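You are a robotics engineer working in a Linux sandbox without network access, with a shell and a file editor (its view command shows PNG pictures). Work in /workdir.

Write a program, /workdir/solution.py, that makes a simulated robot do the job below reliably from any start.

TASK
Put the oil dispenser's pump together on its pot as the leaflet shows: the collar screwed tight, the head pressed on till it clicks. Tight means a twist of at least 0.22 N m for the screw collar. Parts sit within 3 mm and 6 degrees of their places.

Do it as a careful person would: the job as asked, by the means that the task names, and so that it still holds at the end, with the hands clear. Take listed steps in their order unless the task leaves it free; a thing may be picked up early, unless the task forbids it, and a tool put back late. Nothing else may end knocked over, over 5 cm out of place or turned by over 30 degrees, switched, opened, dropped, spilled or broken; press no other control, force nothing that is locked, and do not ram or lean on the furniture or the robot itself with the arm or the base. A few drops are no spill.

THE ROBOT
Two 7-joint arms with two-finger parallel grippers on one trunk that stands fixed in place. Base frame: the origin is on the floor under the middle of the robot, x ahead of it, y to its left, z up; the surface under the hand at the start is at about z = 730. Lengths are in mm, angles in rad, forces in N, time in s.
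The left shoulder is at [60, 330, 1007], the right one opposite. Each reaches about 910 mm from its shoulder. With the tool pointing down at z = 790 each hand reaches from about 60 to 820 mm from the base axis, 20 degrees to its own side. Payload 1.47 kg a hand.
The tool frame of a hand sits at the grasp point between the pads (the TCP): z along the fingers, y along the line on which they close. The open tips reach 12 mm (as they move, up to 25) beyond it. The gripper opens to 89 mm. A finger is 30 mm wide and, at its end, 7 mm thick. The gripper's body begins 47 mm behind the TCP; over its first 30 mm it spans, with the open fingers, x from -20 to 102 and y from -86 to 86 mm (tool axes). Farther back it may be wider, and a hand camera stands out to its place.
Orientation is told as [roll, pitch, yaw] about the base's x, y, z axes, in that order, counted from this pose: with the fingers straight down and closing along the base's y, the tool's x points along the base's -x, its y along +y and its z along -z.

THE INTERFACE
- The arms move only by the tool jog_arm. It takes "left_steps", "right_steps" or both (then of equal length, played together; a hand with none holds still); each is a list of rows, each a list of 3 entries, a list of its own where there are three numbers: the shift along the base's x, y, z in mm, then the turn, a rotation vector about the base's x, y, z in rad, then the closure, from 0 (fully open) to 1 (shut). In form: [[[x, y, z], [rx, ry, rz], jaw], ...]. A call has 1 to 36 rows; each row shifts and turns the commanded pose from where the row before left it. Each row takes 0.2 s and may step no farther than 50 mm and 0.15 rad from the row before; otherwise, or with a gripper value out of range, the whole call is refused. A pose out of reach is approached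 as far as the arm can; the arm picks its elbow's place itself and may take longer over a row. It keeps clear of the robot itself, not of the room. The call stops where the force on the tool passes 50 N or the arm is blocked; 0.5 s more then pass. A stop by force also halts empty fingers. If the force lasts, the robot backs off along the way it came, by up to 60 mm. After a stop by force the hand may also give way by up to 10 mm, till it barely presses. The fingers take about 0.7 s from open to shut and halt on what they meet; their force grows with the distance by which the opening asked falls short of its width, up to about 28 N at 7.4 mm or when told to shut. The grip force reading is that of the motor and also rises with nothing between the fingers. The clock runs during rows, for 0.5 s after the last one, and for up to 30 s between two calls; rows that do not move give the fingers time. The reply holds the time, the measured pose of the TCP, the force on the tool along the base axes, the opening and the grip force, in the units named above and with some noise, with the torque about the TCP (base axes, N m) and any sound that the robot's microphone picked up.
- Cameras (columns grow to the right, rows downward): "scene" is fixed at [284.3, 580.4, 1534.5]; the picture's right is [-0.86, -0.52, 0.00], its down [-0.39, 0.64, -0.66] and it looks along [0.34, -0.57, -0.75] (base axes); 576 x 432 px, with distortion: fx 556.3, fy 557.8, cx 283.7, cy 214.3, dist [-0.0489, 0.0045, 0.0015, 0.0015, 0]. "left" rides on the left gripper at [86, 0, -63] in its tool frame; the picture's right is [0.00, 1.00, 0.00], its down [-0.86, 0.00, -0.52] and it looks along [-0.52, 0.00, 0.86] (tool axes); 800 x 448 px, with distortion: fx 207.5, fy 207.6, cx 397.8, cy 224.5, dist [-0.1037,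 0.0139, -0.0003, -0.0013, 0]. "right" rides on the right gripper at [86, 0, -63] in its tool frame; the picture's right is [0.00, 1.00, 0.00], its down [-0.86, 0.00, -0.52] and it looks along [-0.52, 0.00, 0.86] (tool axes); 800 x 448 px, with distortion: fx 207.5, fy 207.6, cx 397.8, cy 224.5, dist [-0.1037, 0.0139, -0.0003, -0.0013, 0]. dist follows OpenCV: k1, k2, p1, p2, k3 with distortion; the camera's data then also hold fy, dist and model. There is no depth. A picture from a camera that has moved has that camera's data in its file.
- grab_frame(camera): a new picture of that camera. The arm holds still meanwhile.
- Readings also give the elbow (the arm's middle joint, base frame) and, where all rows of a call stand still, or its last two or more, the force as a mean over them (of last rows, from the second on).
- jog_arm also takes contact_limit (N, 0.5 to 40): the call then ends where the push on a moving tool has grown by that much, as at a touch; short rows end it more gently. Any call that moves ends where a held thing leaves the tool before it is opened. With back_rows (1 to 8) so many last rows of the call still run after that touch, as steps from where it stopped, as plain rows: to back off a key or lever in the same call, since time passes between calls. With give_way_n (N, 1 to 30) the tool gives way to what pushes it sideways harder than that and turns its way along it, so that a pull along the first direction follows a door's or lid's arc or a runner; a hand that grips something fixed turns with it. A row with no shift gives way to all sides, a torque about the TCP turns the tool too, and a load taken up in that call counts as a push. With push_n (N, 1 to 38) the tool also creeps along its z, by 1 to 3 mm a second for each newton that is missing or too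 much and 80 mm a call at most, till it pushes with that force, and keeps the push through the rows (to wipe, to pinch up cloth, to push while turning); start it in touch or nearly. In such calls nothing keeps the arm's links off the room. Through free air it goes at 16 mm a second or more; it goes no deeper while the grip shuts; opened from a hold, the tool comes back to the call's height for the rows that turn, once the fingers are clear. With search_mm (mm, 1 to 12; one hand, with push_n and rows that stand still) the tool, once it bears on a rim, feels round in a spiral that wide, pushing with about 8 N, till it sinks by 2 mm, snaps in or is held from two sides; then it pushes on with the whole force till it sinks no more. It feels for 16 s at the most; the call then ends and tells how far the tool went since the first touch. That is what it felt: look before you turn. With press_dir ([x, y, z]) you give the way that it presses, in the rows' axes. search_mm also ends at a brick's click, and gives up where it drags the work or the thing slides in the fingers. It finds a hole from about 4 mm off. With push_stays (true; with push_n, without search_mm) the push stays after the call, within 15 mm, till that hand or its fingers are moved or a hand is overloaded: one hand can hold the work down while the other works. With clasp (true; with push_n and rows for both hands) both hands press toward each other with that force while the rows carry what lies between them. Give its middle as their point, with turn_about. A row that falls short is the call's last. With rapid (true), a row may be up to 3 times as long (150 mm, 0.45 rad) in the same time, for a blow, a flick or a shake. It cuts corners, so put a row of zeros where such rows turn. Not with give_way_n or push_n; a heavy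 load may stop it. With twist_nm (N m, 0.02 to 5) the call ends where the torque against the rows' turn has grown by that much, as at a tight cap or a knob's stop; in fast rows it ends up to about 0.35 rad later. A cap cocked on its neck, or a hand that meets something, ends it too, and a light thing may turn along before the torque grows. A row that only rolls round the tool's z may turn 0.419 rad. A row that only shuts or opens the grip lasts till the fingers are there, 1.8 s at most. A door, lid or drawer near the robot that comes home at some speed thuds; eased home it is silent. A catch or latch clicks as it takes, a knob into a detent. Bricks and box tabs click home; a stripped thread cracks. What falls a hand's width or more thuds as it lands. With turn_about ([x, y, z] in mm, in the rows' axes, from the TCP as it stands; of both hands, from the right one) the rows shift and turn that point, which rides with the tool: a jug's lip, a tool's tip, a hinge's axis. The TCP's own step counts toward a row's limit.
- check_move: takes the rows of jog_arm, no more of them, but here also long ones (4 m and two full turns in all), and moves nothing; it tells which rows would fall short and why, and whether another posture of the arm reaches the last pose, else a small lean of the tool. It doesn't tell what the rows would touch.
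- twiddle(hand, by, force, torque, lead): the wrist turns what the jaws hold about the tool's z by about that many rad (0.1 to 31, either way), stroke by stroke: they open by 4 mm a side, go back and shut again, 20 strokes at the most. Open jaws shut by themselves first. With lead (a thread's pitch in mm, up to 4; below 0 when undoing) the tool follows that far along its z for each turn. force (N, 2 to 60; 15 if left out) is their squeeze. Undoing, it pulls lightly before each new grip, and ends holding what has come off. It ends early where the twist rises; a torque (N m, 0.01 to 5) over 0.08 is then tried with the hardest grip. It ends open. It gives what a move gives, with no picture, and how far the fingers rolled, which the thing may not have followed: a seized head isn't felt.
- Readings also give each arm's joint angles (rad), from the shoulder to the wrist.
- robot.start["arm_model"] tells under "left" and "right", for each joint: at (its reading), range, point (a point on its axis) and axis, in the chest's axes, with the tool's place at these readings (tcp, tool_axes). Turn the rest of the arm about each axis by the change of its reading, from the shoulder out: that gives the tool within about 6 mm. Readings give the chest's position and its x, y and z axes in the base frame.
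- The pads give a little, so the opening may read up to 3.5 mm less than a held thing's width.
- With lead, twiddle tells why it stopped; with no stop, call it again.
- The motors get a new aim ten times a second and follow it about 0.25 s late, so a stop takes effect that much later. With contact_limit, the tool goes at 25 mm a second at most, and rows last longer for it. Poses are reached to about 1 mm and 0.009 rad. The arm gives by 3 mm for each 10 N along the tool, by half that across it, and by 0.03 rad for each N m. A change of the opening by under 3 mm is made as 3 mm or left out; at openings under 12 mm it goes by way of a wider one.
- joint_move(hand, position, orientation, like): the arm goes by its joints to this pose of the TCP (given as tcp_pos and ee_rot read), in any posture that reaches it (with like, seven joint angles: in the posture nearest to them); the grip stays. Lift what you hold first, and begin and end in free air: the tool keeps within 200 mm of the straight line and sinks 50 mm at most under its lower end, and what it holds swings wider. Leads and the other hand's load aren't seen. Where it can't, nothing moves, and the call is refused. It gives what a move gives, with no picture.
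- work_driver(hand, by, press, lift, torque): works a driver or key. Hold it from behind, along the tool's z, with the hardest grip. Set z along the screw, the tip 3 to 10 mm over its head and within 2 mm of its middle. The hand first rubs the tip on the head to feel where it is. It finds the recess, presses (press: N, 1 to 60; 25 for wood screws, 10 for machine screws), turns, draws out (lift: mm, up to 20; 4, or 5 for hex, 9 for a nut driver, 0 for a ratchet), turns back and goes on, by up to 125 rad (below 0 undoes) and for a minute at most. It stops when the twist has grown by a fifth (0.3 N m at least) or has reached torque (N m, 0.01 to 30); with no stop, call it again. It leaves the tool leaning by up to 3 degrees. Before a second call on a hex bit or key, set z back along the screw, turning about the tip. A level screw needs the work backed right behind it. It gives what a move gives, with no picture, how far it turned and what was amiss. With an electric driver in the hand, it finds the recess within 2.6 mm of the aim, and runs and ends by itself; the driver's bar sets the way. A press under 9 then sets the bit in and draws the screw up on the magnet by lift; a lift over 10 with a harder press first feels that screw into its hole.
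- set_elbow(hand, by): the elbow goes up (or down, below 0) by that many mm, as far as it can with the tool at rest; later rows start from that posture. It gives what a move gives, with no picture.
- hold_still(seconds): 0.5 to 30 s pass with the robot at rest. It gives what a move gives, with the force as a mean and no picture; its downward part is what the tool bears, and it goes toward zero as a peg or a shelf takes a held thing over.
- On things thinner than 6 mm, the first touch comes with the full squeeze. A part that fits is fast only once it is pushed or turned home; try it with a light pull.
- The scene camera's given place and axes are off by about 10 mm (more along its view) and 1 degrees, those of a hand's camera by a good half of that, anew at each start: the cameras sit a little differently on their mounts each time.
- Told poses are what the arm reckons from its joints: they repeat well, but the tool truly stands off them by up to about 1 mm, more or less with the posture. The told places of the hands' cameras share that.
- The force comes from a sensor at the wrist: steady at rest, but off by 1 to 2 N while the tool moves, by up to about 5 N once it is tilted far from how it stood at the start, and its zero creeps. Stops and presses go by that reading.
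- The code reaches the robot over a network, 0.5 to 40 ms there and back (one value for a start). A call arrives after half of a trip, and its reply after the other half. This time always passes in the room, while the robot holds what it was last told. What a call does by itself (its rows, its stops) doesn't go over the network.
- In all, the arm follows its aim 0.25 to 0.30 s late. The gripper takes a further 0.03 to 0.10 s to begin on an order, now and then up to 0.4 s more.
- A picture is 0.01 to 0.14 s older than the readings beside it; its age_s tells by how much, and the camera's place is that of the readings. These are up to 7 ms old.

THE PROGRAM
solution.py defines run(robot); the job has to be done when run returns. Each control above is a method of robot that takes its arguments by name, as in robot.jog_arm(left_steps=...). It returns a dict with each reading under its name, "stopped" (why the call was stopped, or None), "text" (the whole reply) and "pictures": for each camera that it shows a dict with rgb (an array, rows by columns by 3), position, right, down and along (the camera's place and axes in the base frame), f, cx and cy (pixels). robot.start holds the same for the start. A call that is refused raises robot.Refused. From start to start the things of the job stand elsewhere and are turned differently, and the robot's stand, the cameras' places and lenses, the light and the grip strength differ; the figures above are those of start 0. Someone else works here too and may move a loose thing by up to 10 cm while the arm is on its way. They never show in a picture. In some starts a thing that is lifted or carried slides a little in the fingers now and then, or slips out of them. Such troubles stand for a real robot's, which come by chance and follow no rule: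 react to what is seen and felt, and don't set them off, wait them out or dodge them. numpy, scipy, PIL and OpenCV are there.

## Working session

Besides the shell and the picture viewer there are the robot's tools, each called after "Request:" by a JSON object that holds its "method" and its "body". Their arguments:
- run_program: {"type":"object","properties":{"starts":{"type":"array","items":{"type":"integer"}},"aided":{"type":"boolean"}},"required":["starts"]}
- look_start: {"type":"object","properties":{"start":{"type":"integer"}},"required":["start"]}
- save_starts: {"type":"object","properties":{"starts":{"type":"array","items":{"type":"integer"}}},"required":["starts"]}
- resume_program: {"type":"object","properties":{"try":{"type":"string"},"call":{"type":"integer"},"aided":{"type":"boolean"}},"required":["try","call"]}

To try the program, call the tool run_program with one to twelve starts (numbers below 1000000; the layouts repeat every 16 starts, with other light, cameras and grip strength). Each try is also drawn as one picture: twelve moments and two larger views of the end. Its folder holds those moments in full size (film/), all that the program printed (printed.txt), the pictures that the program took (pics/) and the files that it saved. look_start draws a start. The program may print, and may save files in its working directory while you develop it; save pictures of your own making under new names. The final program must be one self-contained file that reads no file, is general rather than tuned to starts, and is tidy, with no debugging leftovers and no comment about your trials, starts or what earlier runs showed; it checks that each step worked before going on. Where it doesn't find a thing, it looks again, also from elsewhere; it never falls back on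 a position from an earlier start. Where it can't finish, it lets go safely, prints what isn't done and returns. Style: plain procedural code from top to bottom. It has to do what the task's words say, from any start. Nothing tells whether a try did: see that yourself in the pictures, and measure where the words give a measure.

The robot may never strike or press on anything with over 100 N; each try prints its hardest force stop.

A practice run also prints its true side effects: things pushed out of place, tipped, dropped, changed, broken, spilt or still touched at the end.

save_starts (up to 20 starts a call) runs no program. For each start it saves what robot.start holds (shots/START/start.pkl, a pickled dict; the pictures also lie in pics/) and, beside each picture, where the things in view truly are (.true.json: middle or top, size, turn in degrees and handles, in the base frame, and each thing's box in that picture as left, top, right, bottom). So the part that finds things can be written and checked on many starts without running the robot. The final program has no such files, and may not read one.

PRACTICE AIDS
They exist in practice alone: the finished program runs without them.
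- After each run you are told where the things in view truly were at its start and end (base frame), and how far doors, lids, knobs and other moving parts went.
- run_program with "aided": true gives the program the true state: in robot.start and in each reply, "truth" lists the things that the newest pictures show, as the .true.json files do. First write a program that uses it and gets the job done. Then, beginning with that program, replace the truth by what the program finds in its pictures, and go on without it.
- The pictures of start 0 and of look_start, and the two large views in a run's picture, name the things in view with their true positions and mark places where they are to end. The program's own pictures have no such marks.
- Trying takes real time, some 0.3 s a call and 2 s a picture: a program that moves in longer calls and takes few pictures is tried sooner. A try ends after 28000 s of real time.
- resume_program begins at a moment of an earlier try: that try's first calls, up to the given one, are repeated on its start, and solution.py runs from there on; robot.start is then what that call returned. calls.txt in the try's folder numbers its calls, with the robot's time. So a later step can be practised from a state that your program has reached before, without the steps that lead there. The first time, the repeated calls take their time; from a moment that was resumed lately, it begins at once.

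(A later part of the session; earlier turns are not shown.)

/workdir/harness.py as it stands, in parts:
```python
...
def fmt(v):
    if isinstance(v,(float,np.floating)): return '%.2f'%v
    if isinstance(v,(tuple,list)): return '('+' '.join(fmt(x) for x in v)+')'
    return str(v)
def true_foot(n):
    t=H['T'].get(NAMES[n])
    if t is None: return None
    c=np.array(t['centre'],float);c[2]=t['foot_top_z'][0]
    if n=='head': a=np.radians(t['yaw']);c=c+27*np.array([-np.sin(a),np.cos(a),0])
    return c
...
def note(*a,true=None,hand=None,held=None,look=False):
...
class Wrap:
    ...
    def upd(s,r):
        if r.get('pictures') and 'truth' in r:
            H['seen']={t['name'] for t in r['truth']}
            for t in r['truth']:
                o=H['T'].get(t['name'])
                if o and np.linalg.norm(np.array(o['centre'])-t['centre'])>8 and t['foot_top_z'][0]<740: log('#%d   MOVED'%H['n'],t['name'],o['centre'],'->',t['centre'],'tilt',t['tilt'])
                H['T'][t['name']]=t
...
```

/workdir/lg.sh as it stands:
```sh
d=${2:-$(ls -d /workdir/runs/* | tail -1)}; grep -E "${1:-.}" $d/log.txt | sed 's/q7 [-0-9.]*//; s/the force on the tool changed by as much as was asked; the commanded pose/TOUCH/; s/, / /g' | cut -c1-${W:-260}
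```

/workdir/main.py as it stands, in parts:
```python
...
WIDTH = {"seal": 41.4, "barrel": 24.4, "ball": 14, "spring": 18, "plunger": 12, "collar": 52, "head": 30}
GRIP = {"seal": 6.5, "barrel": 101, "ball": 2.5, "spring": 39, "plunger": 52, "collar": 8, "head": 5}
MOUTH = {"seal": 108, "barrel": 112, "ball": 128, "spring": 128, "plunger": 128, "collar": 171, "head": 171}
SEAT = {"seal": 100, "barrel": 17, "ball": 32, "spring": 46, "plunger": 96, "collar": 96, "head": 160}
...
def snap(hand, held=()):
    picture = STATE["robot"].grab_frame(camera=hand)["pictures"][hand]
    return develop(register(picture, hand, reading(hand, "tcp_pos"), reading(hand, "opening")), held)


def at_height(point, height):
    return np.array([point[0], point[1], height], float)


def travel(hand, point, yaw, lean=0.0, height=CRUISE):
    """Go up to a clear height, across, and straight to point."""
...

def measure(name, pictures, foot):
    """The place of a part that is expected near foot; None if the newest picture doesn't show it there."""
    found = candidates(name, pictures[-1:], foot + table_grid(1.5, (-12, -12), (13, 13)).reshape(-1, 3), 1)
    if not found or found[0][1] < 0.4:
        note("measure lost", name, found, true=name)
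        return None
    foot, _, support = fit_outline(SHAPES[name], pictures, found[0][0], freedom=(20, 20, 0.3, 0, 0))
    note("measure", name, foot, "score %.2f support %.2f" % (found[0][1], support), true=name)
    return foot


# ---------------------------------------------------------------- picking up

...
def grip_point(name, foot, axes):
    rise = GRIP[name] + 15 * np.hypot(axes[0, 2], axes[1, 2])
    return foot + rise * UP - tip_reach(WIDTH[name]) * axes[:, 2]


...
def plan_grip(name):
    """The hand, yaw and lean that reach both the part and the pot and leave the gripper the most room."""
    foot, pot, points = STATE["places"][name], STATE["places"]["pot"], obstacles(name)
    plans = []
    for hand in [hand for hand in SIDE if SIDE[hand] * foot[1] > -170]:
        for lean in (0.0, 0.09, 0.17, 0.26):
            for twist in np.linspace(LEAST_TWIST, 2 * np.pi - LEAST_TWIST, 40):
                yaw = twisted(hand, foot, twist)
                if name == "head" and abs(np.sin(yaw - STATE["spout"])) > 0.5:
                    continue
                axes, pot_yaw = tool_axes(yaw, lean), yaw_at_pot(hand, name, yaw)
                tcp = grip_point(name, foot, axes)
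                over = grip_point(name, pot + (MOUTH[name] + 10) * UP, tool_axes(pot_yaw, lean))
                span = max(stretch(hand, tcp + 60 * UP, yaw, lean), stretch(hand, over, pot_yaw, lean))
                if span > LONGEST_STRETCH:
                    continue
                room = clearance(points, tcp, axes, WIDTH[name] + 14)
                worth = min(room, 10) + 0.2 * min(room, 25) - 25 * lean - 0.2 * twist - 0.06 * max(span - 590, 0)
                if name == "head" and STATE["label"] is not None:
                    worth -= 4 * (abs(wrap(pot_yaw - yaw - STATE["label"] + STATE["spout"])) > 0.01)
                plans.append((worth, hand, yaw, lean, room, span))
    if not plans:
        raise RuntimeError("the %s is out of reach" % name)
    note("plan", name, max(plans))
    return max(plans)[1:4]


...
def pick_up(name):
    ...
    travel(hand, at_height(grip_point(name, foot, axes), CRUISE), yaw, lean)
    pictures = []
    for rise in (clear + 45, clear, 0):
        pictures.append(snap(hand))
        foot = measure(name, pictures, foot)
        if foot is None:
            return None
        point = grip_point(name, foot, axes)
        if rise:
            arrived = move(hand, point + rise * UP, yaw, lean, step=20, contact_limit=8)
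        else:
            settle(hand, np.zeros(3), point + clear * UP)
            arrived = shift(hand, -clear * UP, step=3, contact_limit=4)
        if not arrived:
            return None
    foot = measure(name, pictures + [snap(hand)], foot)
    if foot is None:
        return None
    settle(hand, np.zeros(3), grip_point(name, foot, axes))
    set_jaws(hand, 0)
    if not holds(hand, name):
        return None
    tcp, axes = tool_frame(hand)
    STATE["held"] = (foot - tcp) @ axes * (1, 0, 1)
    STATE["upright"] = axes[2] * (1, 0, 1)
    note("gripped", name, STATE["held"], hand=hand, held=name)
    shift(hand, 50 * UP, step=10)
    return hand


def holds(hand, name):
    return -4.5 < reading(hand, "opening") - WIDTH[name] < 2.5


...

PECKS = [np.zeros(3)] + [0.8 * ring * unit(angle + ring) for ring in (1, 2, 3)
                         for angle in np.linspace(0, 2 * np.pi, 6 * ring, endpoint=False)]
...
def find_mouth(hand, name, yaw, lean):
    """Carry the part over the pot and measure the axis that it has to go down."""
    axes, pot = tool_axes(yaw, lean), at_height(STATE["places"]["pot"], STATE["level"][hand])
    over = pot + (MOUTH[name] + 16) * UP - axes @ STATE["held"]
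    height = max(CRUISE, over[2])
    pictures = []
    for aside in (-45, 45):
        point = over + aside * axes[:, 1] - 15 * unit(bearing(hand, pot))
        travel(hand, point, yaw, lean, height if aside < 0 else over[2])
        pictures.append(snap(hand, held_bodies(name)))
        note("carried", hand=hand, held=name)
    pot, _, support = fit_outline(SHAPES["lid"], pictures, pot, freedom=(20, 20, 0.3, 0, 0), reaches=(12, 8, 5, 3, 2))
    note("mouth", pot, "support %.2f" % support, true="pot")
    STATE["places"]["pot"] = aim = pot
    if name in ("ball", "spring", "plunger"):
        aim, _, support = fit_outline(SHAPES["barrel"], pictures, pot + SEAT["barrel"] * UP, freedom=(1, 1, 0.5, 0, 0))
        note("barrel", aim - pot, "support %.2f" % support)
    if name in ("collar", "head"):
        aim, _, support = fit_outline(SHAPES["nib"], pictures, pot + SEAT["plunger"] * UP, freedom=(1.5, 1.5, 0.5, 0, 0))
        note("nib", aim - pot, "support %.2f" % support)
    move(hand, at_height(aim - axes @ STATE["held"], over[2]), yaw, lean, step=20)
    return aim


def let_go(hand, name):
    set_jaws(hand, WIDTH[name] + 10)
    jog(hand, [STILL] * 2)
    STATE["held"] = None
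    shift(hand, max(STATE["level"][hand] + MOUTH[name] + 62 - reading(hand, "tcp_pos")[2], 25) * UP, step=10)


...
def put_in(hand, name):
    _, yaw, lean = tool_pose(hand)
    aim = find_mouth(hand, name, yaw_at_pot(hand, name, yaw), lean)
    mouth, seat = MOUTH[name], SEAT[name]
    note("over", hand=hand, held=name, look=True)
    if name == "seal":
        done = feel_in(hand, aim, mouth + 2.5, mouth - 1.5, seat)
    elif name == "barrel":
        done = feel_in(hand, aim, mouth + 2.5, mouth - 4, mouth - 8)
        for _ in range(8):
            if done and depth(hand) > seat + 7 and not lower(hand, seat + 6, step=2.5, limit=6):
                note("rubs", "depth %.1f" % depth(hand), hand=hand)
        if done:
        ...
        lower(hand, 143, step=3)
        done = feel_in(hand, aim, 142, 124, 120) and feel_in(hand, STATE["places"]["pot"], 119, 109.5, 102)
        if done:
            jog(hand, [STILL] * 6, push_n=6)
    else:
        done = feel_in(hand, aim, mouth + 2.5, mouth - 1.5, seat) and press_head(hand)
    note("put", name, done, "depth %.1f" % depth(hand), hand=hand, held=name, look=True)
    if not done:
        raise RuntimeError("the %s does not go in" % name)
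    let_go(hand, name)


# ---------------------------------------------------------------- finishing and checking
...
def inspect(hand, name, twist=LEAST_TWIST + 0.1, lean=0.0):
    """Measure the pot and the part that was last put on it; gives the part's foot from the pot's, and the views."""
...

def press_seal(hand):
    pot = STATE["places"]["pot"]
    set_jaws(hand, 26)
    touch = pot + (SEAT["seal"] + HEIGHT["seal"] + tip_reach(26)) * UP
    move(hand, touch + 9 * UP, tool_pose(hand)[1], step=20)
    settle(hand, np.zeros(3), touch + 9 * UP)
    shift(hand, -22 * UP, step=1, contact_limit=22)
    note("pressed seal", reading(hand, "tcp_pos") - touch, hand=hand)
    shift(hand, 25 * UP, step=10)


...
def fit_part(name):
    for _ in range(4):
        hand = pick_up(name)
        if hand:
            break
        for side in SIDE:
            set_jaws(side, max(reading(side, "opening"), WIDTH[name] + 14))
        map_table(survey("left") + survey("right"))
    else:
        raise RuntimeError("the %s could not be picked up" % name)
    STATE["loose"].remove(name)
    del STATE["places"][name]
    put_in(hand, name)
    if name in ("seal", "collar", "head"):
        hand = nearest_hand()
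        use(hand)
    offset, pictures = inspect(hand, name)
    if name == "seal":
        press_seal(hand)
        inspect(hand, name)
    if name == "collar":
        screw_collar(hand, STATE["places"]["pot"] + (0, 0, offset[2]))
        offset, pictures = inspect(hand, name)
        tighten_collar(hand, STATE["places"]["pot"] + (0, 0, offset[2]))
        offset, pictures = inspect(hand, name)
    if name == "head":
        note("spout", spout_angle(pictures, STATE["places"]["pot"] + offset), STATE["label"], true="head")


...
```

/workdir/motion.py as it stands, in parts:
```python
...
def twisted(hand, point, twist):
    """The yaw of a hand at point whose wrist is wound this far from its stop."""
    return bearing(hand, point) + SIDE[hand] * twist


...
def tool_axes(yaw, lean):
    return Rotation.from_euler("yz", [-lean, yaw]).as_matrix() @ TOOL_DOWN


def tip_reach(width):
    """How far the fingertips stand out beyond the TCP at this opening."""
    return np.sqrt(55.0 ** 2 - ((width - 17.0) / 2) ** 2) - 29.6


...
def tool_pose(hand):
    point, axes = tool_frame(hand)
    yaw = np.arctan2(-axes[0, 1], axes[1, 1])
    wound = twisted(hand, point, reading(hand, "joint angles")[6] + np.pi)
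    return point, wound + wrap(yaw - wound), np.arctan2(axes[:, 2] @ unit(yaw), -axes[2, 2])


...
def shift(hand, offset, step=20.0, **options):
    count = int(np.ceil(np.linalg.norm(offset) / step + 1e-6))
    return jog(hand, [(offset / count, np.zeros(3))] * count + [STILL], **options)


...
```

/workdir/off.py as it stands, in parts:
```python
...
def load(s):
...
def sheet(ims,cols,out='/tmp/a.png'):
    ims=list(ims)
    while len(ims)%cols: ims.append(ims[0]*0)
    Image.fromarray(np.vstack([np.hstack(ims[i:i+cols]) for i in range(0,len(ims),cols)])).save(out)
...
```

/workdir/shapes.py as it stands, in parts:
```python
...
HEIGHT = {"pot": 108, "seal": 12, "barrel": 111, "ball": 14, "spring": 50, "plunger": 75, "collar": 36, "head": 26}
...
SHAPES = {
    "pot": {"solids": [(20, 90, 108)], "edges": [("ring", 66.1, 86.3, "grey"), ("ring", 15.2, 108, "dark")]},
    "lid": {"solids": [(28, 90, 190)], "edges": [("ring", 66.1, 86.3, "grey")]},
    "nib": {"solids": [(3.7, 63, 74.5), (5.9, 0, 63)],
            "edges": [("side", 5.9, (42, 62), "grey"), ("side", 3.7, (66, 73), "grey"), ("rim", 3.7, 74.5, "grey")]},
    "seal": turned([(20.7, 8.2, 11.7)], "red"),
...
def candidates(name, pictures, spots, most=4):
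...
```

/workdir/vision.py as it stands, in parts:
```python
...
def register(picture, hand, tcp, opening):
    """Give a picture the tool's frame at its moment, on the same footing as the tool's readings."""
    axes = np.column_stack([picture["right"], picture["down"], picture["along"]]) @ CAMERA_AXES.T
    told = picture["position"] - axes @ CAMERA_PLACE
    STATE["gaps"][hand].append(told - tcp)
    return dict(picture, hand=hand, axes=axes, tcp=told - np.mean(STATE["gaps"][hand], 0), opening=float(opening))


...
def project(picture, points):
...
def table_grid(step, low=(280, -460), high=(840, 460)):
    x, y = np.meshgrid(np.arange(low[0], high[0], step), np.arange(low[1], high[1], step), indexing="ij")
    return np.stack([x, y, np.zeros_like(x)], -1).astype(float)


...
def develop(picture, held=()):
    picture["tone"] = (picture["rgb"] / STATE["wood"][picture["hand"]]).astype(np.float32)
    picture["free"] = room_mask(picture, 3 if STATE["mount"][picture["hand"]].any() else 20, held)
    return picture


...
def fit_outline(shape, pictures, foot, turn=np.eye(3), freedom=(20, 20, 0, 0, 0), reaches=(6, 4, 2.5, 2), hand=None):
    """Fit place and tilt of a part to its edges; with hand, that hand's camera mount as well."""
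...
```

```bash
cd /workdir && W=200 ./lg.sh | head -150
```

```text
#4   MOVED small coconut oil bottle [406.0 687.0 788.0] -> [486.0 687.0 788.0] tilt 0
#6   MOVED small coconut oil bottle [486.0 687.0 788.0] -> [566.0 687.0 788.0] tilt 0
#6   MOVED small coconut oil bottle [566.0 687.0 788.0] -> [486.0 687.0 788.0] tilt 0
#8   MOVED small coconut oil bottle [486.0 687.0 788.0] -> [566.0 687.0 788.0] tilt 0
#19   MOVED small coconut oil bottle [566.0 687.0 788.0] -> [406.0 687.0 788.0] tilt 0
#21   MOVED leaflet [855.0 42.0 863.0] -> [835.0 -470.0 863.0] tilt 0
#23   MOVED leaflet [835.0 -470.0 863.0] -> [855.0 42.0 863.0] tilt 0
#29 find pot (([556. 104. 730.] 0.87) ([538.  86. 730.] 0.36))
#31   MOVED small coconut oil bottle [406.0 687.0 788.0] -> [486.0 687.0 788.0] tilt 0
#33   MOVED small coconut oil bottle [486.0 687.0 788.0] -> [406.0 687.0 788.0] tilt 0
#33   MOVED small coconut oil bottle [406.0 687.0 788.0] -> [486.0 687.0 788.0] tilt 0
#35   MOVED small coconut oil bottle [486.0 687.0 788.0] -> [406.0 687.0 788.0] tilt 0
#35   MOVED small coconut oil bottle [406.0 687.0 788.0] -> [486.0 687.0 788.0] tilt 0
#37   MOVED small coconut oil bottle [486.0 687.0 788.0] -> [406.0 687.0 788.0] tilt 0
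#37   MOVED small coconut oil bottle [406.0 687.0 788.0] -> [486.0 687.0 788.0] tilt 0
#39   MOVED small coconut oil bottle [486.0 687.0 788.0] -> [406.0 687.0 788.0] tilt 0
#39   MOVED small coconut oil bottle [406.0 687.0 788.0] -> [486.0 687.0 788.0] tilt 0
#41   MOVED small coconut oil bottle [486.0 687.0 788.0] -> [406.0 687.0 788.0] tilt 0
#41   MOVED small coconut oil bottle [406.0 687.0 788.0] -> [486.0 687.0 788.0] tilt 0
#43   MOVED small coconut oil bottle [486.0 687.0 788.0] -> [406.0 687.0 788.0] tilt 0
#43   MOVED small coconut oil bottle [406.0 687.0 788.0] -> [486.0 687.0 788.0] tilt 0
#45   MOVED small coconut oil bottle [486.0 687.0 788.0] -> [406.0 687.0 788.0] tilt 0
#45   MOVED small coconut oil bottle [406.0 687.0 788.0] -> [486.0 687.0 788.0] tilt 0
#45 calibrated right [558.47  92.86 728.7 ] 0.91 [-4.37 -5.71 -0.23  0.   -0.01  0.01] | TRUE [560.  92. 730.] yaw -96 tilt 0
#45 find pot (([556.  98. 730.] 0.97) ([568.  74. 730.] 0.63))
#63 calibrated left [558.91  92.5  729.55] 0.91 [ 0.09 -6.18 -2.76  0.   -0.   -0.  ] | TRUE [560.  92. 730.] yaw -96 tilt 0
#63 find pot (([556.  92. 730.] 0.99) ([568.  68. 730.] 0.61))
#63 mapped pot [558.72  92.51 730.  ] | TRUE [560.  92. 730.] yaw -96 tilt 0
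#63 find seal (([415. 128. 730.] 0.98) ([ 658. -370.  730.] 0.26))
#63 mapped seal [414.02 128.69 730.  ] | TRUE [414. 129. 730.] yaw -118 tilt 0
#63 find barrel (([697.  92. 730.] 0.71) ([ 799. -349.  730.] 0.54))
#63 mapped barrel [698.51  90.   730.  ] | TRUE [700.  90. 730.] yaw 73 tilt 0
#63 find ball (([709.  -4. 730.] 0.90) ([397.  20. 730.] 0.35))
#63 mapped ball [711.23  -2.85 730.  ] | TRUE [709.  -4. 730.] yaw 124 tilt 0
#63 find spring (([394.  17. 730.] 0.74) ([499. -13. 730.] 0.38))
#63 mapped spring [391.77  14.06 730.  ] | TRUE [392.  13. 730.] yaw 52 tilt 0
#63 find plunger (([589. 272. 736.] 0.83) ([ 628. -301.  736.] 0.28))
#63 mapped plunger [585.85 268.84 736.  ] | TRUE [589. 270. 736.] yaw -104 tilt 0
#63 find collar (([598. -46. 730.] 0.71) ([496. -31. 730.] 0.45))
#63 mapped collar [596.84 -45.95 730.  ] | TRUE [598. -47. 730.] yaw -77 tilt 0
#63 find head (([ 445. -100.  730.] 0.86) ([ 763. -334.  730.] 0.17))
#63 mapped head [444.5  -98.77 730.  ] | TRUE [444.21 -99.47 730.  ] yaw 19 tilt 0
#63 label 3.04 5.04
#63 plan seal (14.92 left -0.10 0.00 36.42 490.91)
#67 measure seal [414.12 128.57 729.56] score 0.70 support 0.88 | TRUE [414. 129. 730.] yaw -118 tilt 0
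#69 measure seal [414.19 128.57 729.65] score 0.88 support 0.90 | TRUE [414. 129. 730.] yaw -118 tilt 0
#71 measure seal [414.05 128.65 729.74] score 0.92 support 0.90 | TRUE [414. 129. 730.] yaw -118 tilt 0
#77 measure seal [413.94 128.66 729.93] score 0.92 support 0.91 | TRUE [414. 129. 730.] yaw -118 tilt 0
#82 gripped seal [-1.05 -0.   29.97] | l F[0.2 0.  0. ] T[0.01 0.03 0.  ] op41.7 | TRUE [414. 129. 730.] yaw -118 tilt 0 inhand err [-0.03  0.24 -0.07]
#87 carried | l F[-0.2  0.   0. ] T[ 0.   -0.02 -0.01] op41.7 | TRUE [550.  55. 854.] yaw -109 tilt 0 inhand err [-0.91 -0.13  0.23]
#89 carried | l F[-0.1 -0.3 -0.3] T[ 0.04  0.   -0.01] op41.7 | TRUE [541. 144. 853.] yaw -108 tilt 0 inhand err [0.34 0.23 0.03]
#89 mouth [559.17  92.08 729.78] support 0.83 | TRUE [560.  92. 730.] yaw -96 tilt 0
#90 over | l F[-0.2 -0.1 -0.2] T[ 0.01 -0.02  0.  ] op41.7 | TRUE [559.  92. 854.] yaw -108 tilt 0 inhand err [ 0.11 -0.18  0.14]
#96 peck [0. 0. 0.] depth 107.1 [  0.23   0.61 106.86] | l F[ 0.6 -0.3  0. ] T[ 0.   -0.03 -0.02] op41.7
#102 peck [0.43 0.67 0.  ] depth 106.9 [  0.73   0.11 106.66] | l F[ 0.  -0.2  0.3] T[-0.05 -0.02 -0.02] op41.7
#108 peck [-0.37  0.71  0.  ] depth 106.2 [  0.39   0.11 105.96] | l F[ 0.3 -0.3  0.1] T[-0.01 -0.01 -0.02] op41.7
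#108 put seal True depth 106.2 | l F[ 0.3 -0.3  0.1] T[-0.01 -0.01 -0.02] op41.7 | TRUE [560.  92. 836.] yaw -108 tilt 0 inhand err [-0.43 -0.23 -0.26]
#116 inspect seal [  0.35  -0.26 106.08] [-0.    0.01  1.  ] support 0.85 | TRUE [560.  92. 836.] yaw -108 tilt 0
#123 pressed seal [-0.14  0.06 -0.43] | l F[-0.1  0.6  1.4] T[ 0.03  0.01 -0.01] op25.7
#129 inspect seal [  0.41  -0.28 100.53] [0.01 0.01 1.  ] support 0.85 | TRUE [560.  92. 830.] yaw -108 tilt 0
#129 plan barrel (12.76 left 0.06 0.00 56.29 625.95)
#133 measure barrel [699.82  89.12 729.58] score 0.76 support 0.46 | TRUE [700.  90. 730.] yaw 73 tilt 0
#135 measure barrel [699.7   89.39 729.66] score 0.77 support 0.45 | TRUE [700.  90. 730.] yaw 73 tilt 0
#137 measure barrel [699.58  89.51 729.77] score 0.71 support 0.42 | TRUE [700.  90. 730.] yaw 73 tilt 0
#143 measure barrel [699.47  89.58 729.81] score 0.59 support 0.38 | TRUE [700.  90. 730.] yaw 73 tilt 0
#148 gripped barrel [  0.23   0.   125.69] | l F[ 0.2 -0.1 -0.1] T[0.03 0.04 0.  ] op24.2 | TRUE [700.  90. 730.] yaw 73 tilt 0 inhand err [-0.56  0.48 -0.19]
#152 carried | l F[ 0.   0.  -0.3] T[ 0.01  0.   -0.01] op24.2 | TRUE [549.  53. 857.] yaw 74 tilt 0 inhand err [-0.49 -0.48 -0.19]
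#154 carried | l F[ 0.1 -0.3 -0.3] T[0.04 0.02 0.  ] op24.2 | TRUE [542. 144. 858.] yaw 74 tilt 0 inhand err [-0.6   0.54  0.21]
#154 mouth [559.31  92.1  729.46] support 0.88 | TRUE [560.  92. 730.] yaw -96 tilt 0
#155 over | l F[ 0.   0.1 -0.4] T[-0.02 -0.01  0.  ] op24.2 | TRUE [561.  92. 857.] yaw 74 tilt 0 inhand err [-0.66  0.2   0.62]
#161 peck [0. 0. 0.] depth 103.8 [  0.54   0.35 103.85] | l F[-0.1 -0.2  0. ] T[ 0.03 -0.01 -0.01] op24.2
#164 put barrel True depth 17.7 | l F[0.  0.  0.1] T[ 0.01 -0.01  0.  ] op24.2 | TRUE [560.  92. 747.] yaw 74 tilt 0 inhand err [ 0.06 -0.14  0.21]
#172 inspect barrel [ 0.59  0.27 17.59] [-0.01 -0.    1.  ] support 0.43 | TRUE [560.  92. 747.] yaw 74 tilt 0
#172 plan ball (5.47 right -5.40 0.26 16.48 592.55)
#178   MOVED small coconut oil bottle [486.0 687.0 788.0] -> [406.0 687.0 788.0] tilt 0
#178 measure ball [706.43  -4.3  728.7 ] score 0.72 support 0.31 | TRUE [709.  -4. 730.] yaw 124 tilt 0
#180 measure ball [708.8   -3.02 728.7 ] score 0.87 support 0.44 | TRUE [709.  -4. 730.] yaw 124 tilt 0
#182 measure ball [704.87  -2.37 728.69] score 0.90 support 0.29 | TRUE [709.  -4. 730.] yaw 124 tilt 0
#188 measure ball [709.11  -3.23 728.79] score 0.92 support 0.51 | TRUE [709.  -4. 730.] yaw 124 tilt 0
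#193 gripped ball [ 1.89  0.   31.62] | r F[ 0.3  0.  -0.1] T[-0.01  0.03 -0.01] op13.3 | TRUE [709.  -4. 730.] yaw 124 tilt 0 inhand err [ 0.32 -0.12 -1.34]
#195   jog_arm t=285 ['heard: thud' 'stopped in row 8 (right hand): the held thing left the tool; the commanded pose is now the measured one']
#196   MOVED valve ball [709.0 -4.0 737.0] -> [732.0 21.0 744.0] tilt 100
#196 carried | r F[ 0.4 -0.3  0. ] T[0.04 0.03 0.01] op0.0 | TRUE [732.  21. 735.] yaw 142 tilt 100 inhand err [ 15.86  -1.81 194.85]
#199   MOVED small coconut oil bottle [406.0 687.0 788.0] -> [486.0 687.0 788.0] tilt 0
#199 carried | r F[ 0.4 -0.2 -0.1] T[0.03 0.05 0.  ] op0.0 | TRUE [733.  22. 727.] yaw 143 tilt 106 inhand err [-125.92 -137.79  185.13]
#199 mouth [558.83  92.63 728.41] support 0.77 | TRUE [560.  92. 730.] yaw -96 tilt 0
#199 barrel [ 0.67  0.44 16.61] support 0.49
#200 over | r F[0.1 0.  0.3] T[-0.01  0.03 -0.01] op0.0 | TRUE [733.  22. 727.] yaw 143 tilt 106 inhand err [-114.36 -101.58  182.14]
#206 peck [0. 0. 0.] depth 127.6 [ -0.21   0.54 111.28] | r F[0.1 0.3 0.3] T[-0.06  0.02 -0.01] op0.0
#206 put ball True depth 127.6 | r F[0.1 0.3 0.3] T[-0.06  0.02 -0.01] op0.0 | TRUE [733.  22. 727.] yaw 143 tilt 106 inhand err [-118.57 -102.07  165.97]
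#212   MOVED small coconut oil bottle [486.0 687.0 788.0] -> [406.0 687.0 788.0] tilt 0
#212   MOVED small coconut oil bottle [406.0 687.0 788.0] -> [486.0 687.0 788.0] tilt 0
#214 inspect ball [ 0.88  2.02 48.66] [0. 0. 1.] support 0.19 | TRUE [733.  22. 727.] yaw 143 tilt 106
#214 plan spring (14.92 left -0.34 0.00 58.40 506.11)
#219 measure spring [392.26  13.68 729.56] score 0.84 support 0.43 | TRUE [392.  13. 730.] yaw 52 tilt 0
#221 measure spring [391.84  13.62 729.53] score 0.84 support 0.48 | TRUE [392.  13. 730.] yaw 52 tilt 0
#223 measure spring [391.66  13.66 729.49] score 0.77 support 0.41 | TRUE [392.  13. 730.] yaw 52 tilt 0
#226 measure spring [391.77  13.72 729.42] score 0.69 support 0.37 | TRUE [392.  13. 730.] yaw 52 tilt 0
#231 gripped spring [-0.67 -0.   65.38] | l F[ 0.1 -0.2 -0.1] T[ 0.04  0.02 -0.02] op17.9 | TRUE [392.  13. 730.] yaw 52 tilt 0 inhand err [-0.45 -1.03 -0.58]
#236 carried | l F[ 0.2  0.  -0.4] T[ 0.01  0.04 -0.01] op17.9 | TRUE [549.  54. 874.] yaw 76 tilt 1 inhand err [-0.22 -0.87 -0.68]
#238 carried | l F[-0.1 -0.3 -0.4] T[ 0.05 -0.01 -0.02] op17.9 | TRUE [541. 144. 875.] yaw 76 tilt 1 inhand err [ 0.35 -0.37 -1.08]
#238 mouth [559.3   92.01 729.56] support 0.89 | TRUE [560.  92. 730.] yaw -96 tilt 0
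#238 barrel [ 0.16  0.11 17.17] support 0.47
#239 over | l F[ 0.2 -0.3 -0.4] T[ 0.04  0.05 -0.01] op17.9 | TRUE [560.  91. 874.] yaw 76 tilt 1 inhand err [-0.06 -0.83 -1.17]
#245 peck [0. 0. 0.] depth 120.0 [ -0.17   0.2  102.8 ] | l F[ 0.  -0.3 -0.5] T[ 0.06  0.02 -0.01] op17.9
#246 put spring True depth 91.1 | l F[ 0.  -0.3 -0.3] T[ 0.06  0.01 -0.01] op17.9 | TRUE [560.  92. 821.] yaw 76 tilt 1 inhand err [ 0.02 -0.52 -0.37]
#254 inspect spring [-3.08  0.58 55.81] [-0.02  0.01  1.  ] support 0.08 | TRUE [559.  92. 776.] yaw 84 tilt 0
#254 plan plunger (14.92 left 0.30 0.00 31.13 511.43)
#258 measure plunger [587.97 269.75 735.56] score 0.79 support 0.61 | TRUE [589. 270. 736.] yaw -104 tilt 0
#260   MOVED small coconut oil bottle [486.0 687.0 788.0] -> [566.0 687.0 788.0] tilt 0
#260   MOVED small coconut oil bottle [566.0 687.0 788.0] -> [486.0 687.0 788.0] tilt 0
#260 measure plunger [588.02 270.28 735.59] score 0.88 support 0.66 | TRUE [589. 270. 736.] yaw -104 tilt 0
#262   MOVED small coconut oil bottle [486.0 687.0 788.0] -> [566.0 687.0 788.0] tilt 0
#262   MOVED small coconut oil bottle [566.0 687.0 788.0] -> [486.0 687.0 788.0] tilt 0
#262 measure plunger [587.42 269.96 735.55] score 0.92 support 0.56 | TRUE [589. 270. 736.] yaw -104 tilt 0
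#268   MOVED small coconut oil bottle [486.0 687.0 788.0] -> [566.0 687.0 788.0] tilt 0
#268   MOVED small coconut oil bottle [566.0 687.0 788.0] -> [486.0 687.0 788.0] tilt 0
#268 measure plunger [579.21 266.21 735.64] score 0.79 support 0.34 | TRUE [589. 270. 736.] yaw -104 tilt 0
#273 gripped plunger [ 0.2  -0.   77.86] | l F[ 0.3 -0.4 -0.3] T[ 0.07  0.06 -0.01] op12.1 | TRUE [589. 270. 736.] yaw -104 tilt 0 inhand err [-10.47   0.7   -0.37]
#278 carried | l F[ 0.2 -0.2 -0.5] T[ 0.04  0.05 -0.01] op12.1 | TRUE [559.  55. 874.] yaw -118 tilt 1 inhand err [-10.29   0.39  -0.44]
#280 carried | l F[ 0.2 -0.1 -0.6] T[ 0.02  0.05 -0.01] op12.1 | TRUE [552. 146. 874.] yaw -118 tilt 2 inhand err [-10.41   0.5   -0.56]
#280 mouth [559.26  92.15 729.49] support 0.89 | TRUE [560.  92. 730.] yaw -96 tilt 0
#280 barrel [-0.22 -0.3  17.1 ] support 0.45
#281 over | l F[ 0.1  0.  -0.8] T[ 0.    0.03 -0.01] op12.1 | TRUE [570.  92. 874.] yaw -118 tilt 1 inhand err [-10.56  -0.03  -0.64]
#287 peck [0. 0. 0.] depth 127.8 [ -0.18  -0.21 110.74] | l F[ 0.  -0.2 -0.2] T[ 0.01 -0.02 -0.01] op12.1
#293 peck [0.43 0.67 0.  ] depth 127.7 [  1.2    0.7  110.64] | l F[ 0.4 -0.2 -0.1] T[ 0.02  0.04 -0.01] op12.1
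#296 peck [-0.37  0.71  0.  ] depth 127.8 [  0.02   0.69 110.74] | l F[ 0.  -0.1  0.4] T[ 0.01  0.05 -0.01] op12.1
#302 peck [-0.8   0.04  0.  ] depth 127.6 [ -0.5   -0.7  110.54] | l F[ 0.1 -0.2  0. ] T[ 0.01  0.   -0.01] op12.1
#308 peck [-0.43 -0.67  0.  ] depth 127.7 [  0.    -0.6  110.64] | l F[0.1 0.  0.2] T[-0.02  0.   -0.01] op12.1
#314 peck [ 0.37 -0.71  0.  ] depth 127.7 [  0.4   -1.5  110.64] | l F[ 0.2 -0.1  0.2] T[ 0.    0.01 -0.01] op12.1
#320 peck [ 0.8  -0.04  0.  ] depth 127.6 [  1.7   -0.1  110.54] | l F[ 0.3 -0.4  0.2] T[0.05 0.02 0.  ] op12.1
#323 peck [-0.67  1.45  0.  ] depth 127.3 [ -0.3    1.2  110.24] | l F[-0.1 -0.1  0.4] T[ 0.03 -0.01 -0.01] op12.1
#329 peck [-1.3   0.93  0.  ] depth 127.6 [ -1.2    0.9  110.54] | l F[0.1 0.  0.3] T[-0.01 -0.01 -0.01] op12.1
#335 peck [-1.59  0.15  0.  ] depth 127.6 [ -0.88  -0.11 110.54] | l F[ 0.5 -0.2  0.1] T[0.02 0.07 0.  ] op12.1
#341 peck [-1.45 -0.67  0.  ] depth 127.6 [ -0.98  -0.81 110.54] | l F[-0.1  0.   0.1] T[ 0.01 -0.02 -0.01] op12.1
#347 peck [-0.93 -1.3   0.  ] depth 127.6 [ -0.48  -1.21 110.54] | l F[ 0.  -0.3 -0.2] T[0.03 0.02 0.  ] op12.1
#353 peck [-0.15 -1.59  0.  ] depth 127.7 [  0.12  -1.91 110.64] | l F[-0.1 -0.2  0.3] T[ 0.02 -0.03 -0.01] op12.1
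#357 peck [ 0.67 -1.45  0.  ] depth 127.4 [  1.1   -1.6  110.34] | l F[ 0.1 -0.2  0.2] T[0.02 0.   0.  ] op12.1
#363 peck [ 1.3  -0.93  0.  ] depth 127.5 [  1.42  -1.11 110.44] | l F[ 0.1 -0.2  0.1] T[ 0.04  0.   -0.01] op12.1
#369 peck [ 1.59 -0.15  0.  ] depth 127.5 [  1.8   -0.6  110.44] | l F[ 0.  -0.1  0. ] T[ 0.01 -0.01  0.  ] op12.1
#375 peck [1.45 0.67 0.  ] depth 127.8 [  1.72   0.39 110.74] | l F[0.1 0.1 0.1] T[0.02 0.04 0.  ] op12.1
#381 peck [0.93 1.3  0.  ] depth 127.6 [  0.9    1.3  110.54] | l F[ 0.3 -0.1  0.1] T[0.   0.02 0.  ] op12.1
#387 peck [0.15 1.59 0.  ] depth 127.6 [  0.8    2.4  110.54] | l F[ 0.1 -0.2  0. ] T[ 0.02  0.   -0.01] op12.1
#393 peck [-2.38  0.34  0.  ] depth 127.5 [ -2.6    0.1  110.44] | l F[ 0.3 -0.3  0.2] T[ 0.03  0.02 -0.01] op12.1
#399 peck [-2.35 -0.49  0.  ] depth 127.6 [ -2.4   -0.2  110.54] | l F[ 0.3 -0.2  0.2] T[ 0.03  0.02 -0.01] op12.1
#404 peck [-2.04 -1.27  0.  ] depth 127.6 [ -1.7   -1.3  110.54] | l F[ 0.3 -0.1  0.1] T[ 0.01  0.01 -0.01] op12.1
#410 peck [-1.48 -1.89  0.  ] depth 127.6 [ -1.28  -2.41 110.54] | l F[ 0.2 -0.3  0.1] T[0.06 0.02 0.  ] op12.1
#416 peck [-0.75 -2.28  0.  ] depth 127.6 [ -0.1   -2.3  110.54] | l F[ 0.  -0.3  0.1] T[ 0.05 -0.03 -0.01] op12.1
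#422 peck [ 0.08 -2.4   0.  ] depth 127.6 [  0.52  -2.01 110.54] | l F[-0.1  0.1  0.4] T[0.01 0.   0.  ] op12.1
#428 peck [ 0.89 -2.23  0.  ] depth 127.5 [  1.3   -3.1  110.44] | l F[ 0.2 -0.2  0. ] T[ 0.01  0.02 -0.01] op12.1
```

```bash
cd /workdir && ls runs/019_start32/pics | sed -n 7,12p; ls runs/019_start32/pics | tail -4; cat > rp.py <<'EOF'
from off import *
import harness, main, glob, os
from main import *
harness.log=print
def replay(d):
    if not os.path.isdir(d): d=sorted(glob.glob(f'/workdir/runs/{d}*'))[-1]
    m=pickle.load(open(d+'/meta.pkl','rb')); STATE.clear(); STATE.update(m['state']); STATE['gaps']={h:[] for h in SIDE}
    files=sorted(f for f in glob.glob(d+'/pics/*.png') if not os.path.basename(f).startswith('000'))
    P={}
    assert len(files)==len(m['pics']),(len(files),len(m['pics']))
    class L(dict):
        def __missing__(s,k):
            p,f=P[k]; p=dict(p,rgb=np.array(Image.open(f))[...,:3]); s[k]=develop(p); return s[k]
    for p,f in zip(m['pics'],files): P[p['call']]=(register(p,p['hand'],np.array(p['tcp']),p['opening']),f)
    out=L(); out.meta={k:v[0] for k,v in P.items()}
    return out
def crop(p,point,w=160,size=320,gain=None):
    c=np.clip(project(p,point),0,[799,447]); im=cv2.getRectSubPix(p['rgb'],(w,w),(float(c[0]),float(c[1])))
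    im=cv2.resize(im,(size,size),interpolation=cv2.INTER_CUBIC)
    return np.ascontiguousarray((255*np.clip(im*(gain or 90/max(im.mean(),1))/255,0,1)**0.8).astype(np.uint8)[::-1,::-1])
EOF
python - <<'EOF'
from rp import *
P=replay('019')
print(list(P.meta))
ims=[]
for k,n in [(77,'seal'),(87,'seal'),(91,'seal'),(109,'seal'),(143,'barrel'),(152,'barrel'),(156,'barrel'),(188,'ball'),(226,'spring'),(236,'spring'),(240,'spring'),(262,'plunger'),(268,'plunger'),(278,'plunger'),(282,'plunger'),(254,'spring')]:
    p=P[k]; f=true_foot(p['T'],n); ims.append(crop(p,f+0.6*HEIGHT[n]*UP,w=200))
sheet(ims,4)
EOF
```

```text
005_left.json
005_left.png
007_left.json
007_left.png
009_left.json
009_left.png
319_left.json
319_left.png
534_left.json
534_left.png
[4, 6, 8, 10, 12, 14, 19, 21, 23, 25, 27, 29, 31, 33, 35, 37, 39, 41, 43, 45, 49, 51, 53, 55, 57, 59, 61, 63, 67, 69, 71, 77, 87, 89, 91, 109, 114, 116, 127, 129, 133, 135, 137, 143, 152, 154, 156, 165, 170, 172, 178, 180, 182, 188, 196, 199, 201, 207, 212, 214, 219, 221, 223, 226, 236, 238, 240, 247, 252, 254, 258, 260, 262, 268, 278, 280, 282, 488]
```

View /tmp/a.png

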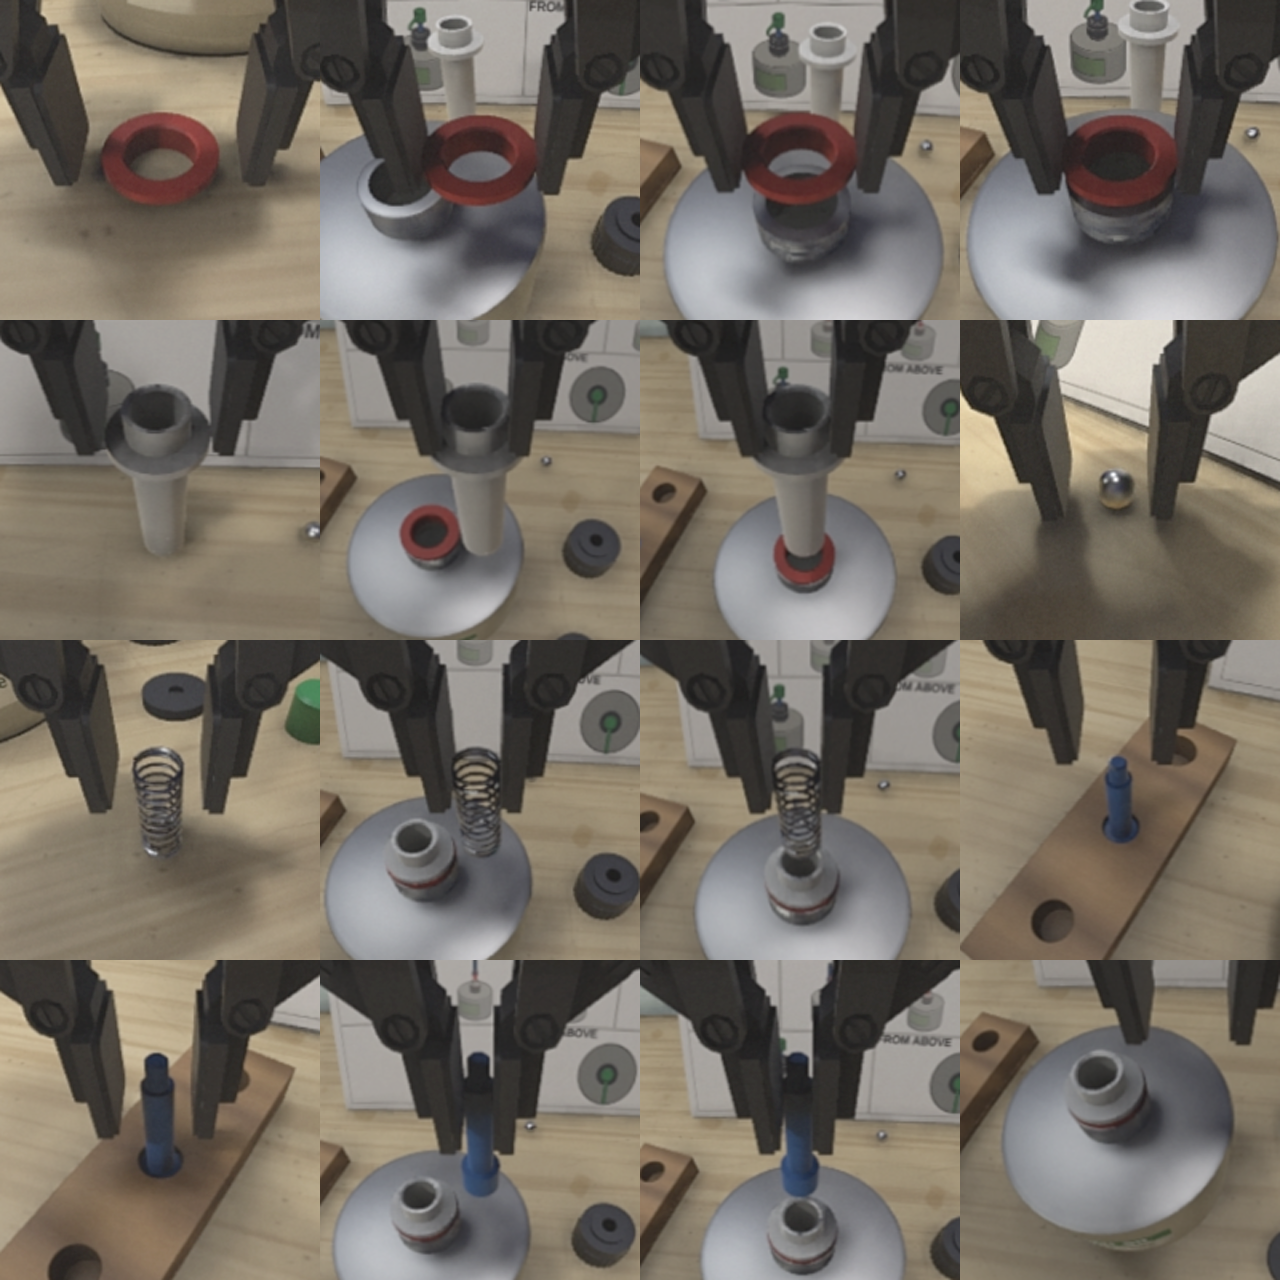

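```bash
cd /workdir && python - <<'EOF'
s=open('main.py').read()
a=s.index('def measure('); b=s.index('# ---------------------------------------------------------------- picking up')
s=s[:a]+'''def shows(name, pictures, foot):
    found = candidates(name, pictures, foot + table_grid(2, (-2, -2), (3, 3)).reshape(-1, 3), 1)
    return bool(found) and found[0][1] > 0.4


def measure(name, pictures, foot):
    """The place of a part that is expected near foot; None if the newest picture doesn't show it there."""
    found = candidates(name, pictures, foot + table_grid(1, (-7, -7), (8, 8)).reshape(-1, 3), 1)
    fits = [fit_outline(SHAPES[name], pictures, start, freedom=(5, 5, 0.3, 0, 0), reaches=(4, 2.5, 2))
            for start in [foot] + [spot for spot, _ in found]]
    foot, _, support = max(fits, key=lambda fit: fit[2])
    note("measure", name, foot, found, "support %.2f" % support, shows(name, pictures[-1:], foot), true=name)
    return foot if shows(name, pictures[-1:], foot) else None


'''+s[b:]
s=s.replace('''    rise = GRIP[name] + 15 * np.hypot(axes[0, 2], axes[1, 2])
    return foot + rise * UP - tip_reach(WIDTH[name]) * axes[:, 2]
''','''    """Where the TCP holds a part: the fingers' lowest corners stay over the table and the barrel's flange."""
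    slant = abs(axes[2, 0])
    rise = max(GRIP[name], (GRIP[name] if name in ("barrel", "ball") else 2) + 15 * slant)
    point = foot + rise * UP - tip_reach(WIDTH[name]) * axes[:, 2]
    return point + (7 * np.sign(axes[2, 0]) * axes[:, 0] if name == "ball" and slant > 0.05 else 0)
''')
s=s.replace('"ball": 2.5, "spring": 39','"ball": 1.5, "spring": 39')
s=s.replace('''        if rise:
            arrived''','''        if rise:
            arrived''')
s=s.replace('''        travel(hand, point, yaw, lean, height if aside < 0 else over[2])
''','''        travel(hand, point, yaw, lean, height if aside < 0 else over[2])
        if not holds(hand, name):
            return None
''')
s=s.replace('''    mouth, seat = MOUTH[name], SEAT[name]
    note("over"''','''    if aim is None or not holds(hand, name):
        note("LOST", name, hand=hand, look=True, true=name)
        return False
    mouth, seat = MOUTH[name], SEAT[name]
    note("over"''')
s=s.replace('''        raise RuntimeError("the %s does not go in" % name)
    let_go(hand, name)
''','''        raise RuntimeError("the %s does not go in" % name)
    let_go(hand, name)
    return True
''')
s=s.replace('''        if hand:
            break
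        for side in SIDE:''','''        if hand and put_in(hand, name):
            break
        for side in SIDE:''')
s=s.replace('''    del STATE["places"][name]
    put_in(hand, name)
''','''    del STATE["places"][name]
''')
s=s.replace('''    shift(hand, 50 * UP, step=10)
    return hand''','''    shift(hand, 50 * UP, step=10)
    note("lifted", hand=hand, held=name, look=True)
    return hand''')
s=s.replace("for ring in (1, 2, 3)","for ring in (1, 2)")
s=s.replace('''    offset, pictures = inspect(hand, name)
    if name == "seal":''','''    if name in ("ball", "spring"):
        return peer(hand, name)
    offset, pictures = inspect(hand, name)
    if name == "seal":''')
s=s.replace('''def press_seal(''','''def peer(hand, name):
    """Look straight down the barrel's bore."""
    pot, (_, yaw, _) = at_height(STATE["places"]["pot"], STATE["level"][hand]), tool_pose(hand)
    point = at_height(pot - tool_axes(yaw, 0) @ CAMERA_PLACE, STATE["level"][hand] + 170)
    yaw = twisted(hand, pot, np.pi)
    point = at_height(pot - tool_axes(yaw, 0) @ CAMERA_PLACE, STATE["level"][hand] + 170)
    travel(hand, point, yaw, 0, point[2])
    snap(hand)
    note("peer", name, true=name)


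def press_seal(''')
s=s.replace('''    point = at_height(pot - tool_axes(yaw, 0) @ CAMERA_PLACE, STATE["level"][hand] + 170)
    yaw = twisted''','''    yaw = twisted''')
open('main.py','w').write(s)
s=open('harness.py').read()
s=s.replace("if o and np.linalg","if o and 'bottle' not in t['name'] and 'leaflet' not in t['name'] and np.linalg")
open('harness.py','w').write(s)
EOF
python - <<'EOF'
from rp import *
P=replay('019')
import builtins
builtins.note=lambda *a,**k: print(*[harness.fmt(x) for x in a])
for n,ks,st in [('ball',[178,180,182,188],[711.2,-2.85,728.7]),('plunger',[258,260,262,268],[585.85,268.84,735.5]),('spring',[219,221,223,226],[391.8,14,729.5])]:
    f=np.array(st)
    for i in range(4): f=measure(n,[P[k] for k in ks[:i+1]],f)
    print(true_foot(P[ks[0]]['T'],n))
EOF
```

```text
measure ball [706.51  -4.32 728.7 ] (([707.2   -3.85 728.7 ] 0.72)) support 0.31 True
measure ball [708.81  -3.05 728.7 ] (([709.51  -2.32 728.7 ] 0.89)) support 0.45 True
measure ball [709.03  -3.3  728.74] (([708.81  -2.05 728.7 ] 0.93)) support 0.52 True
measure ball [709.08  -3.26 728.83] (([711.03  -1.3  728.74] 0.94)) support 0.51 True
[709.  -4. 730.]
measure plunger [587.98 269.74 735.51] (([581.85 266.84 735.5 ] 0.79)) support 0.61 True
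measure plunger [588.06 270.29 735.54] (([580.98 268.74 735.51] 0.91)) support 0.67 True
measure plunger [588.02 270.16 735.54] (([581.06 269.29 735.54] 0.95)) support 0.71 True
measure plunger [588.01 270.17 735.47] (([581.02 268.16 735.54] 0.90)) support 0.66 True
[589. 270. 736.]
measure spring [392.26  13.69 729.5 ] (([393.8  13.  729.5] 0.84)) support 0.43 True
measure spring [391.87  13.62 729.48] (([394.26  13.69 729.5 ] 0.88)) support 0.48 True
measure spring [391.69  13.65 729.43] (([386.87  15.62 729.48] 0.84)) support 0.41 True
measure spring [391.89  13.76 729.36] (([395.69  11.65 729.43] 0.78)) support 0.38 True
[392.  13. 730.]
```

Request:
{"method": "run_program", "body": {"starts": [32], "aided": true}}

```text
start 32: the program ran to its end; ended at 752 s after 469 calls; force stops 0; side effects: none; picture: runs/020_start32/film.png
truly, at the start (base frame, mm): dispenser pot middle [560.0, 92.0, 784.0], turned -96.0 degrees; neck seal middle [414.0, 129.0, 736.0], turned -118.0 degrees; pump barrel middle [700.0, 90.0, 785.0], turned 73.0 degrees; valve ball middle [709.0, -4.0, 737.0], turned 124.0 degrees; pump spring middle [392.0, 13.0, 755.0], turned 52.0 degrees; pump plunger middle [589.0, 270.0, 773.0], turned -104.0 degrees; screw collar middle [598.0, -47.0, 748.0], turned -77.0 degrees; pump head middle [453.0, -125.0, 743.0], turned 19.0 degrees; strainer cover middle [606.0, -280.0, 777.0], turned 90.0 degrees; ball rest middle [496.0, -30.0, 734.0], turned 90.0 degrees; new mesh middle [536.0, -330.0, 761.0], turned 90.0 degrees; thumb nut middle [486.0, -390.0, 738.0], turned 90.0 degrees; clogged mesh middle [686.0, -280.0, 761.0], turned 90.0 degrees; drying block middle [589.0, 270.0, 743.0], turned -104.0 degrees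; mesh retainer middle [656.0, -370.0, 737.0], turned 90.0 degrees
truly, at the end (base frame, mm): dispenser pot middle [559.0, 94.0, 784.0], turned -96.0 degrees; pump plunger middle [558.0, 94.0, 863.0], turned -120.0 degrees; screw collar middle [559.0, 94.0, 844.0], turned -153.0 degrees; pump head middle [531.0, 97.0, 903.0], turned -97.0 degrees; thumb nut middle [486.0, -390.0, 738.0], turned 90.0 degrees; new mesh middle [536.0, -330.0, 761.0], turned 90.0 degrees; strainer cover middle [606.0, -280.0, 777.0], turned 90.0 degrees; drying block middle [588.0, 270.0, 743.0], turned -104.0 degrees; small coconut oil bottle middle [406.0, 687.0, 788.0], turned -110.0 degrees; small coconut oil bottle middle [486.0, 687.0, 788.0], turned -90.0 degrees
The pump is together.
```

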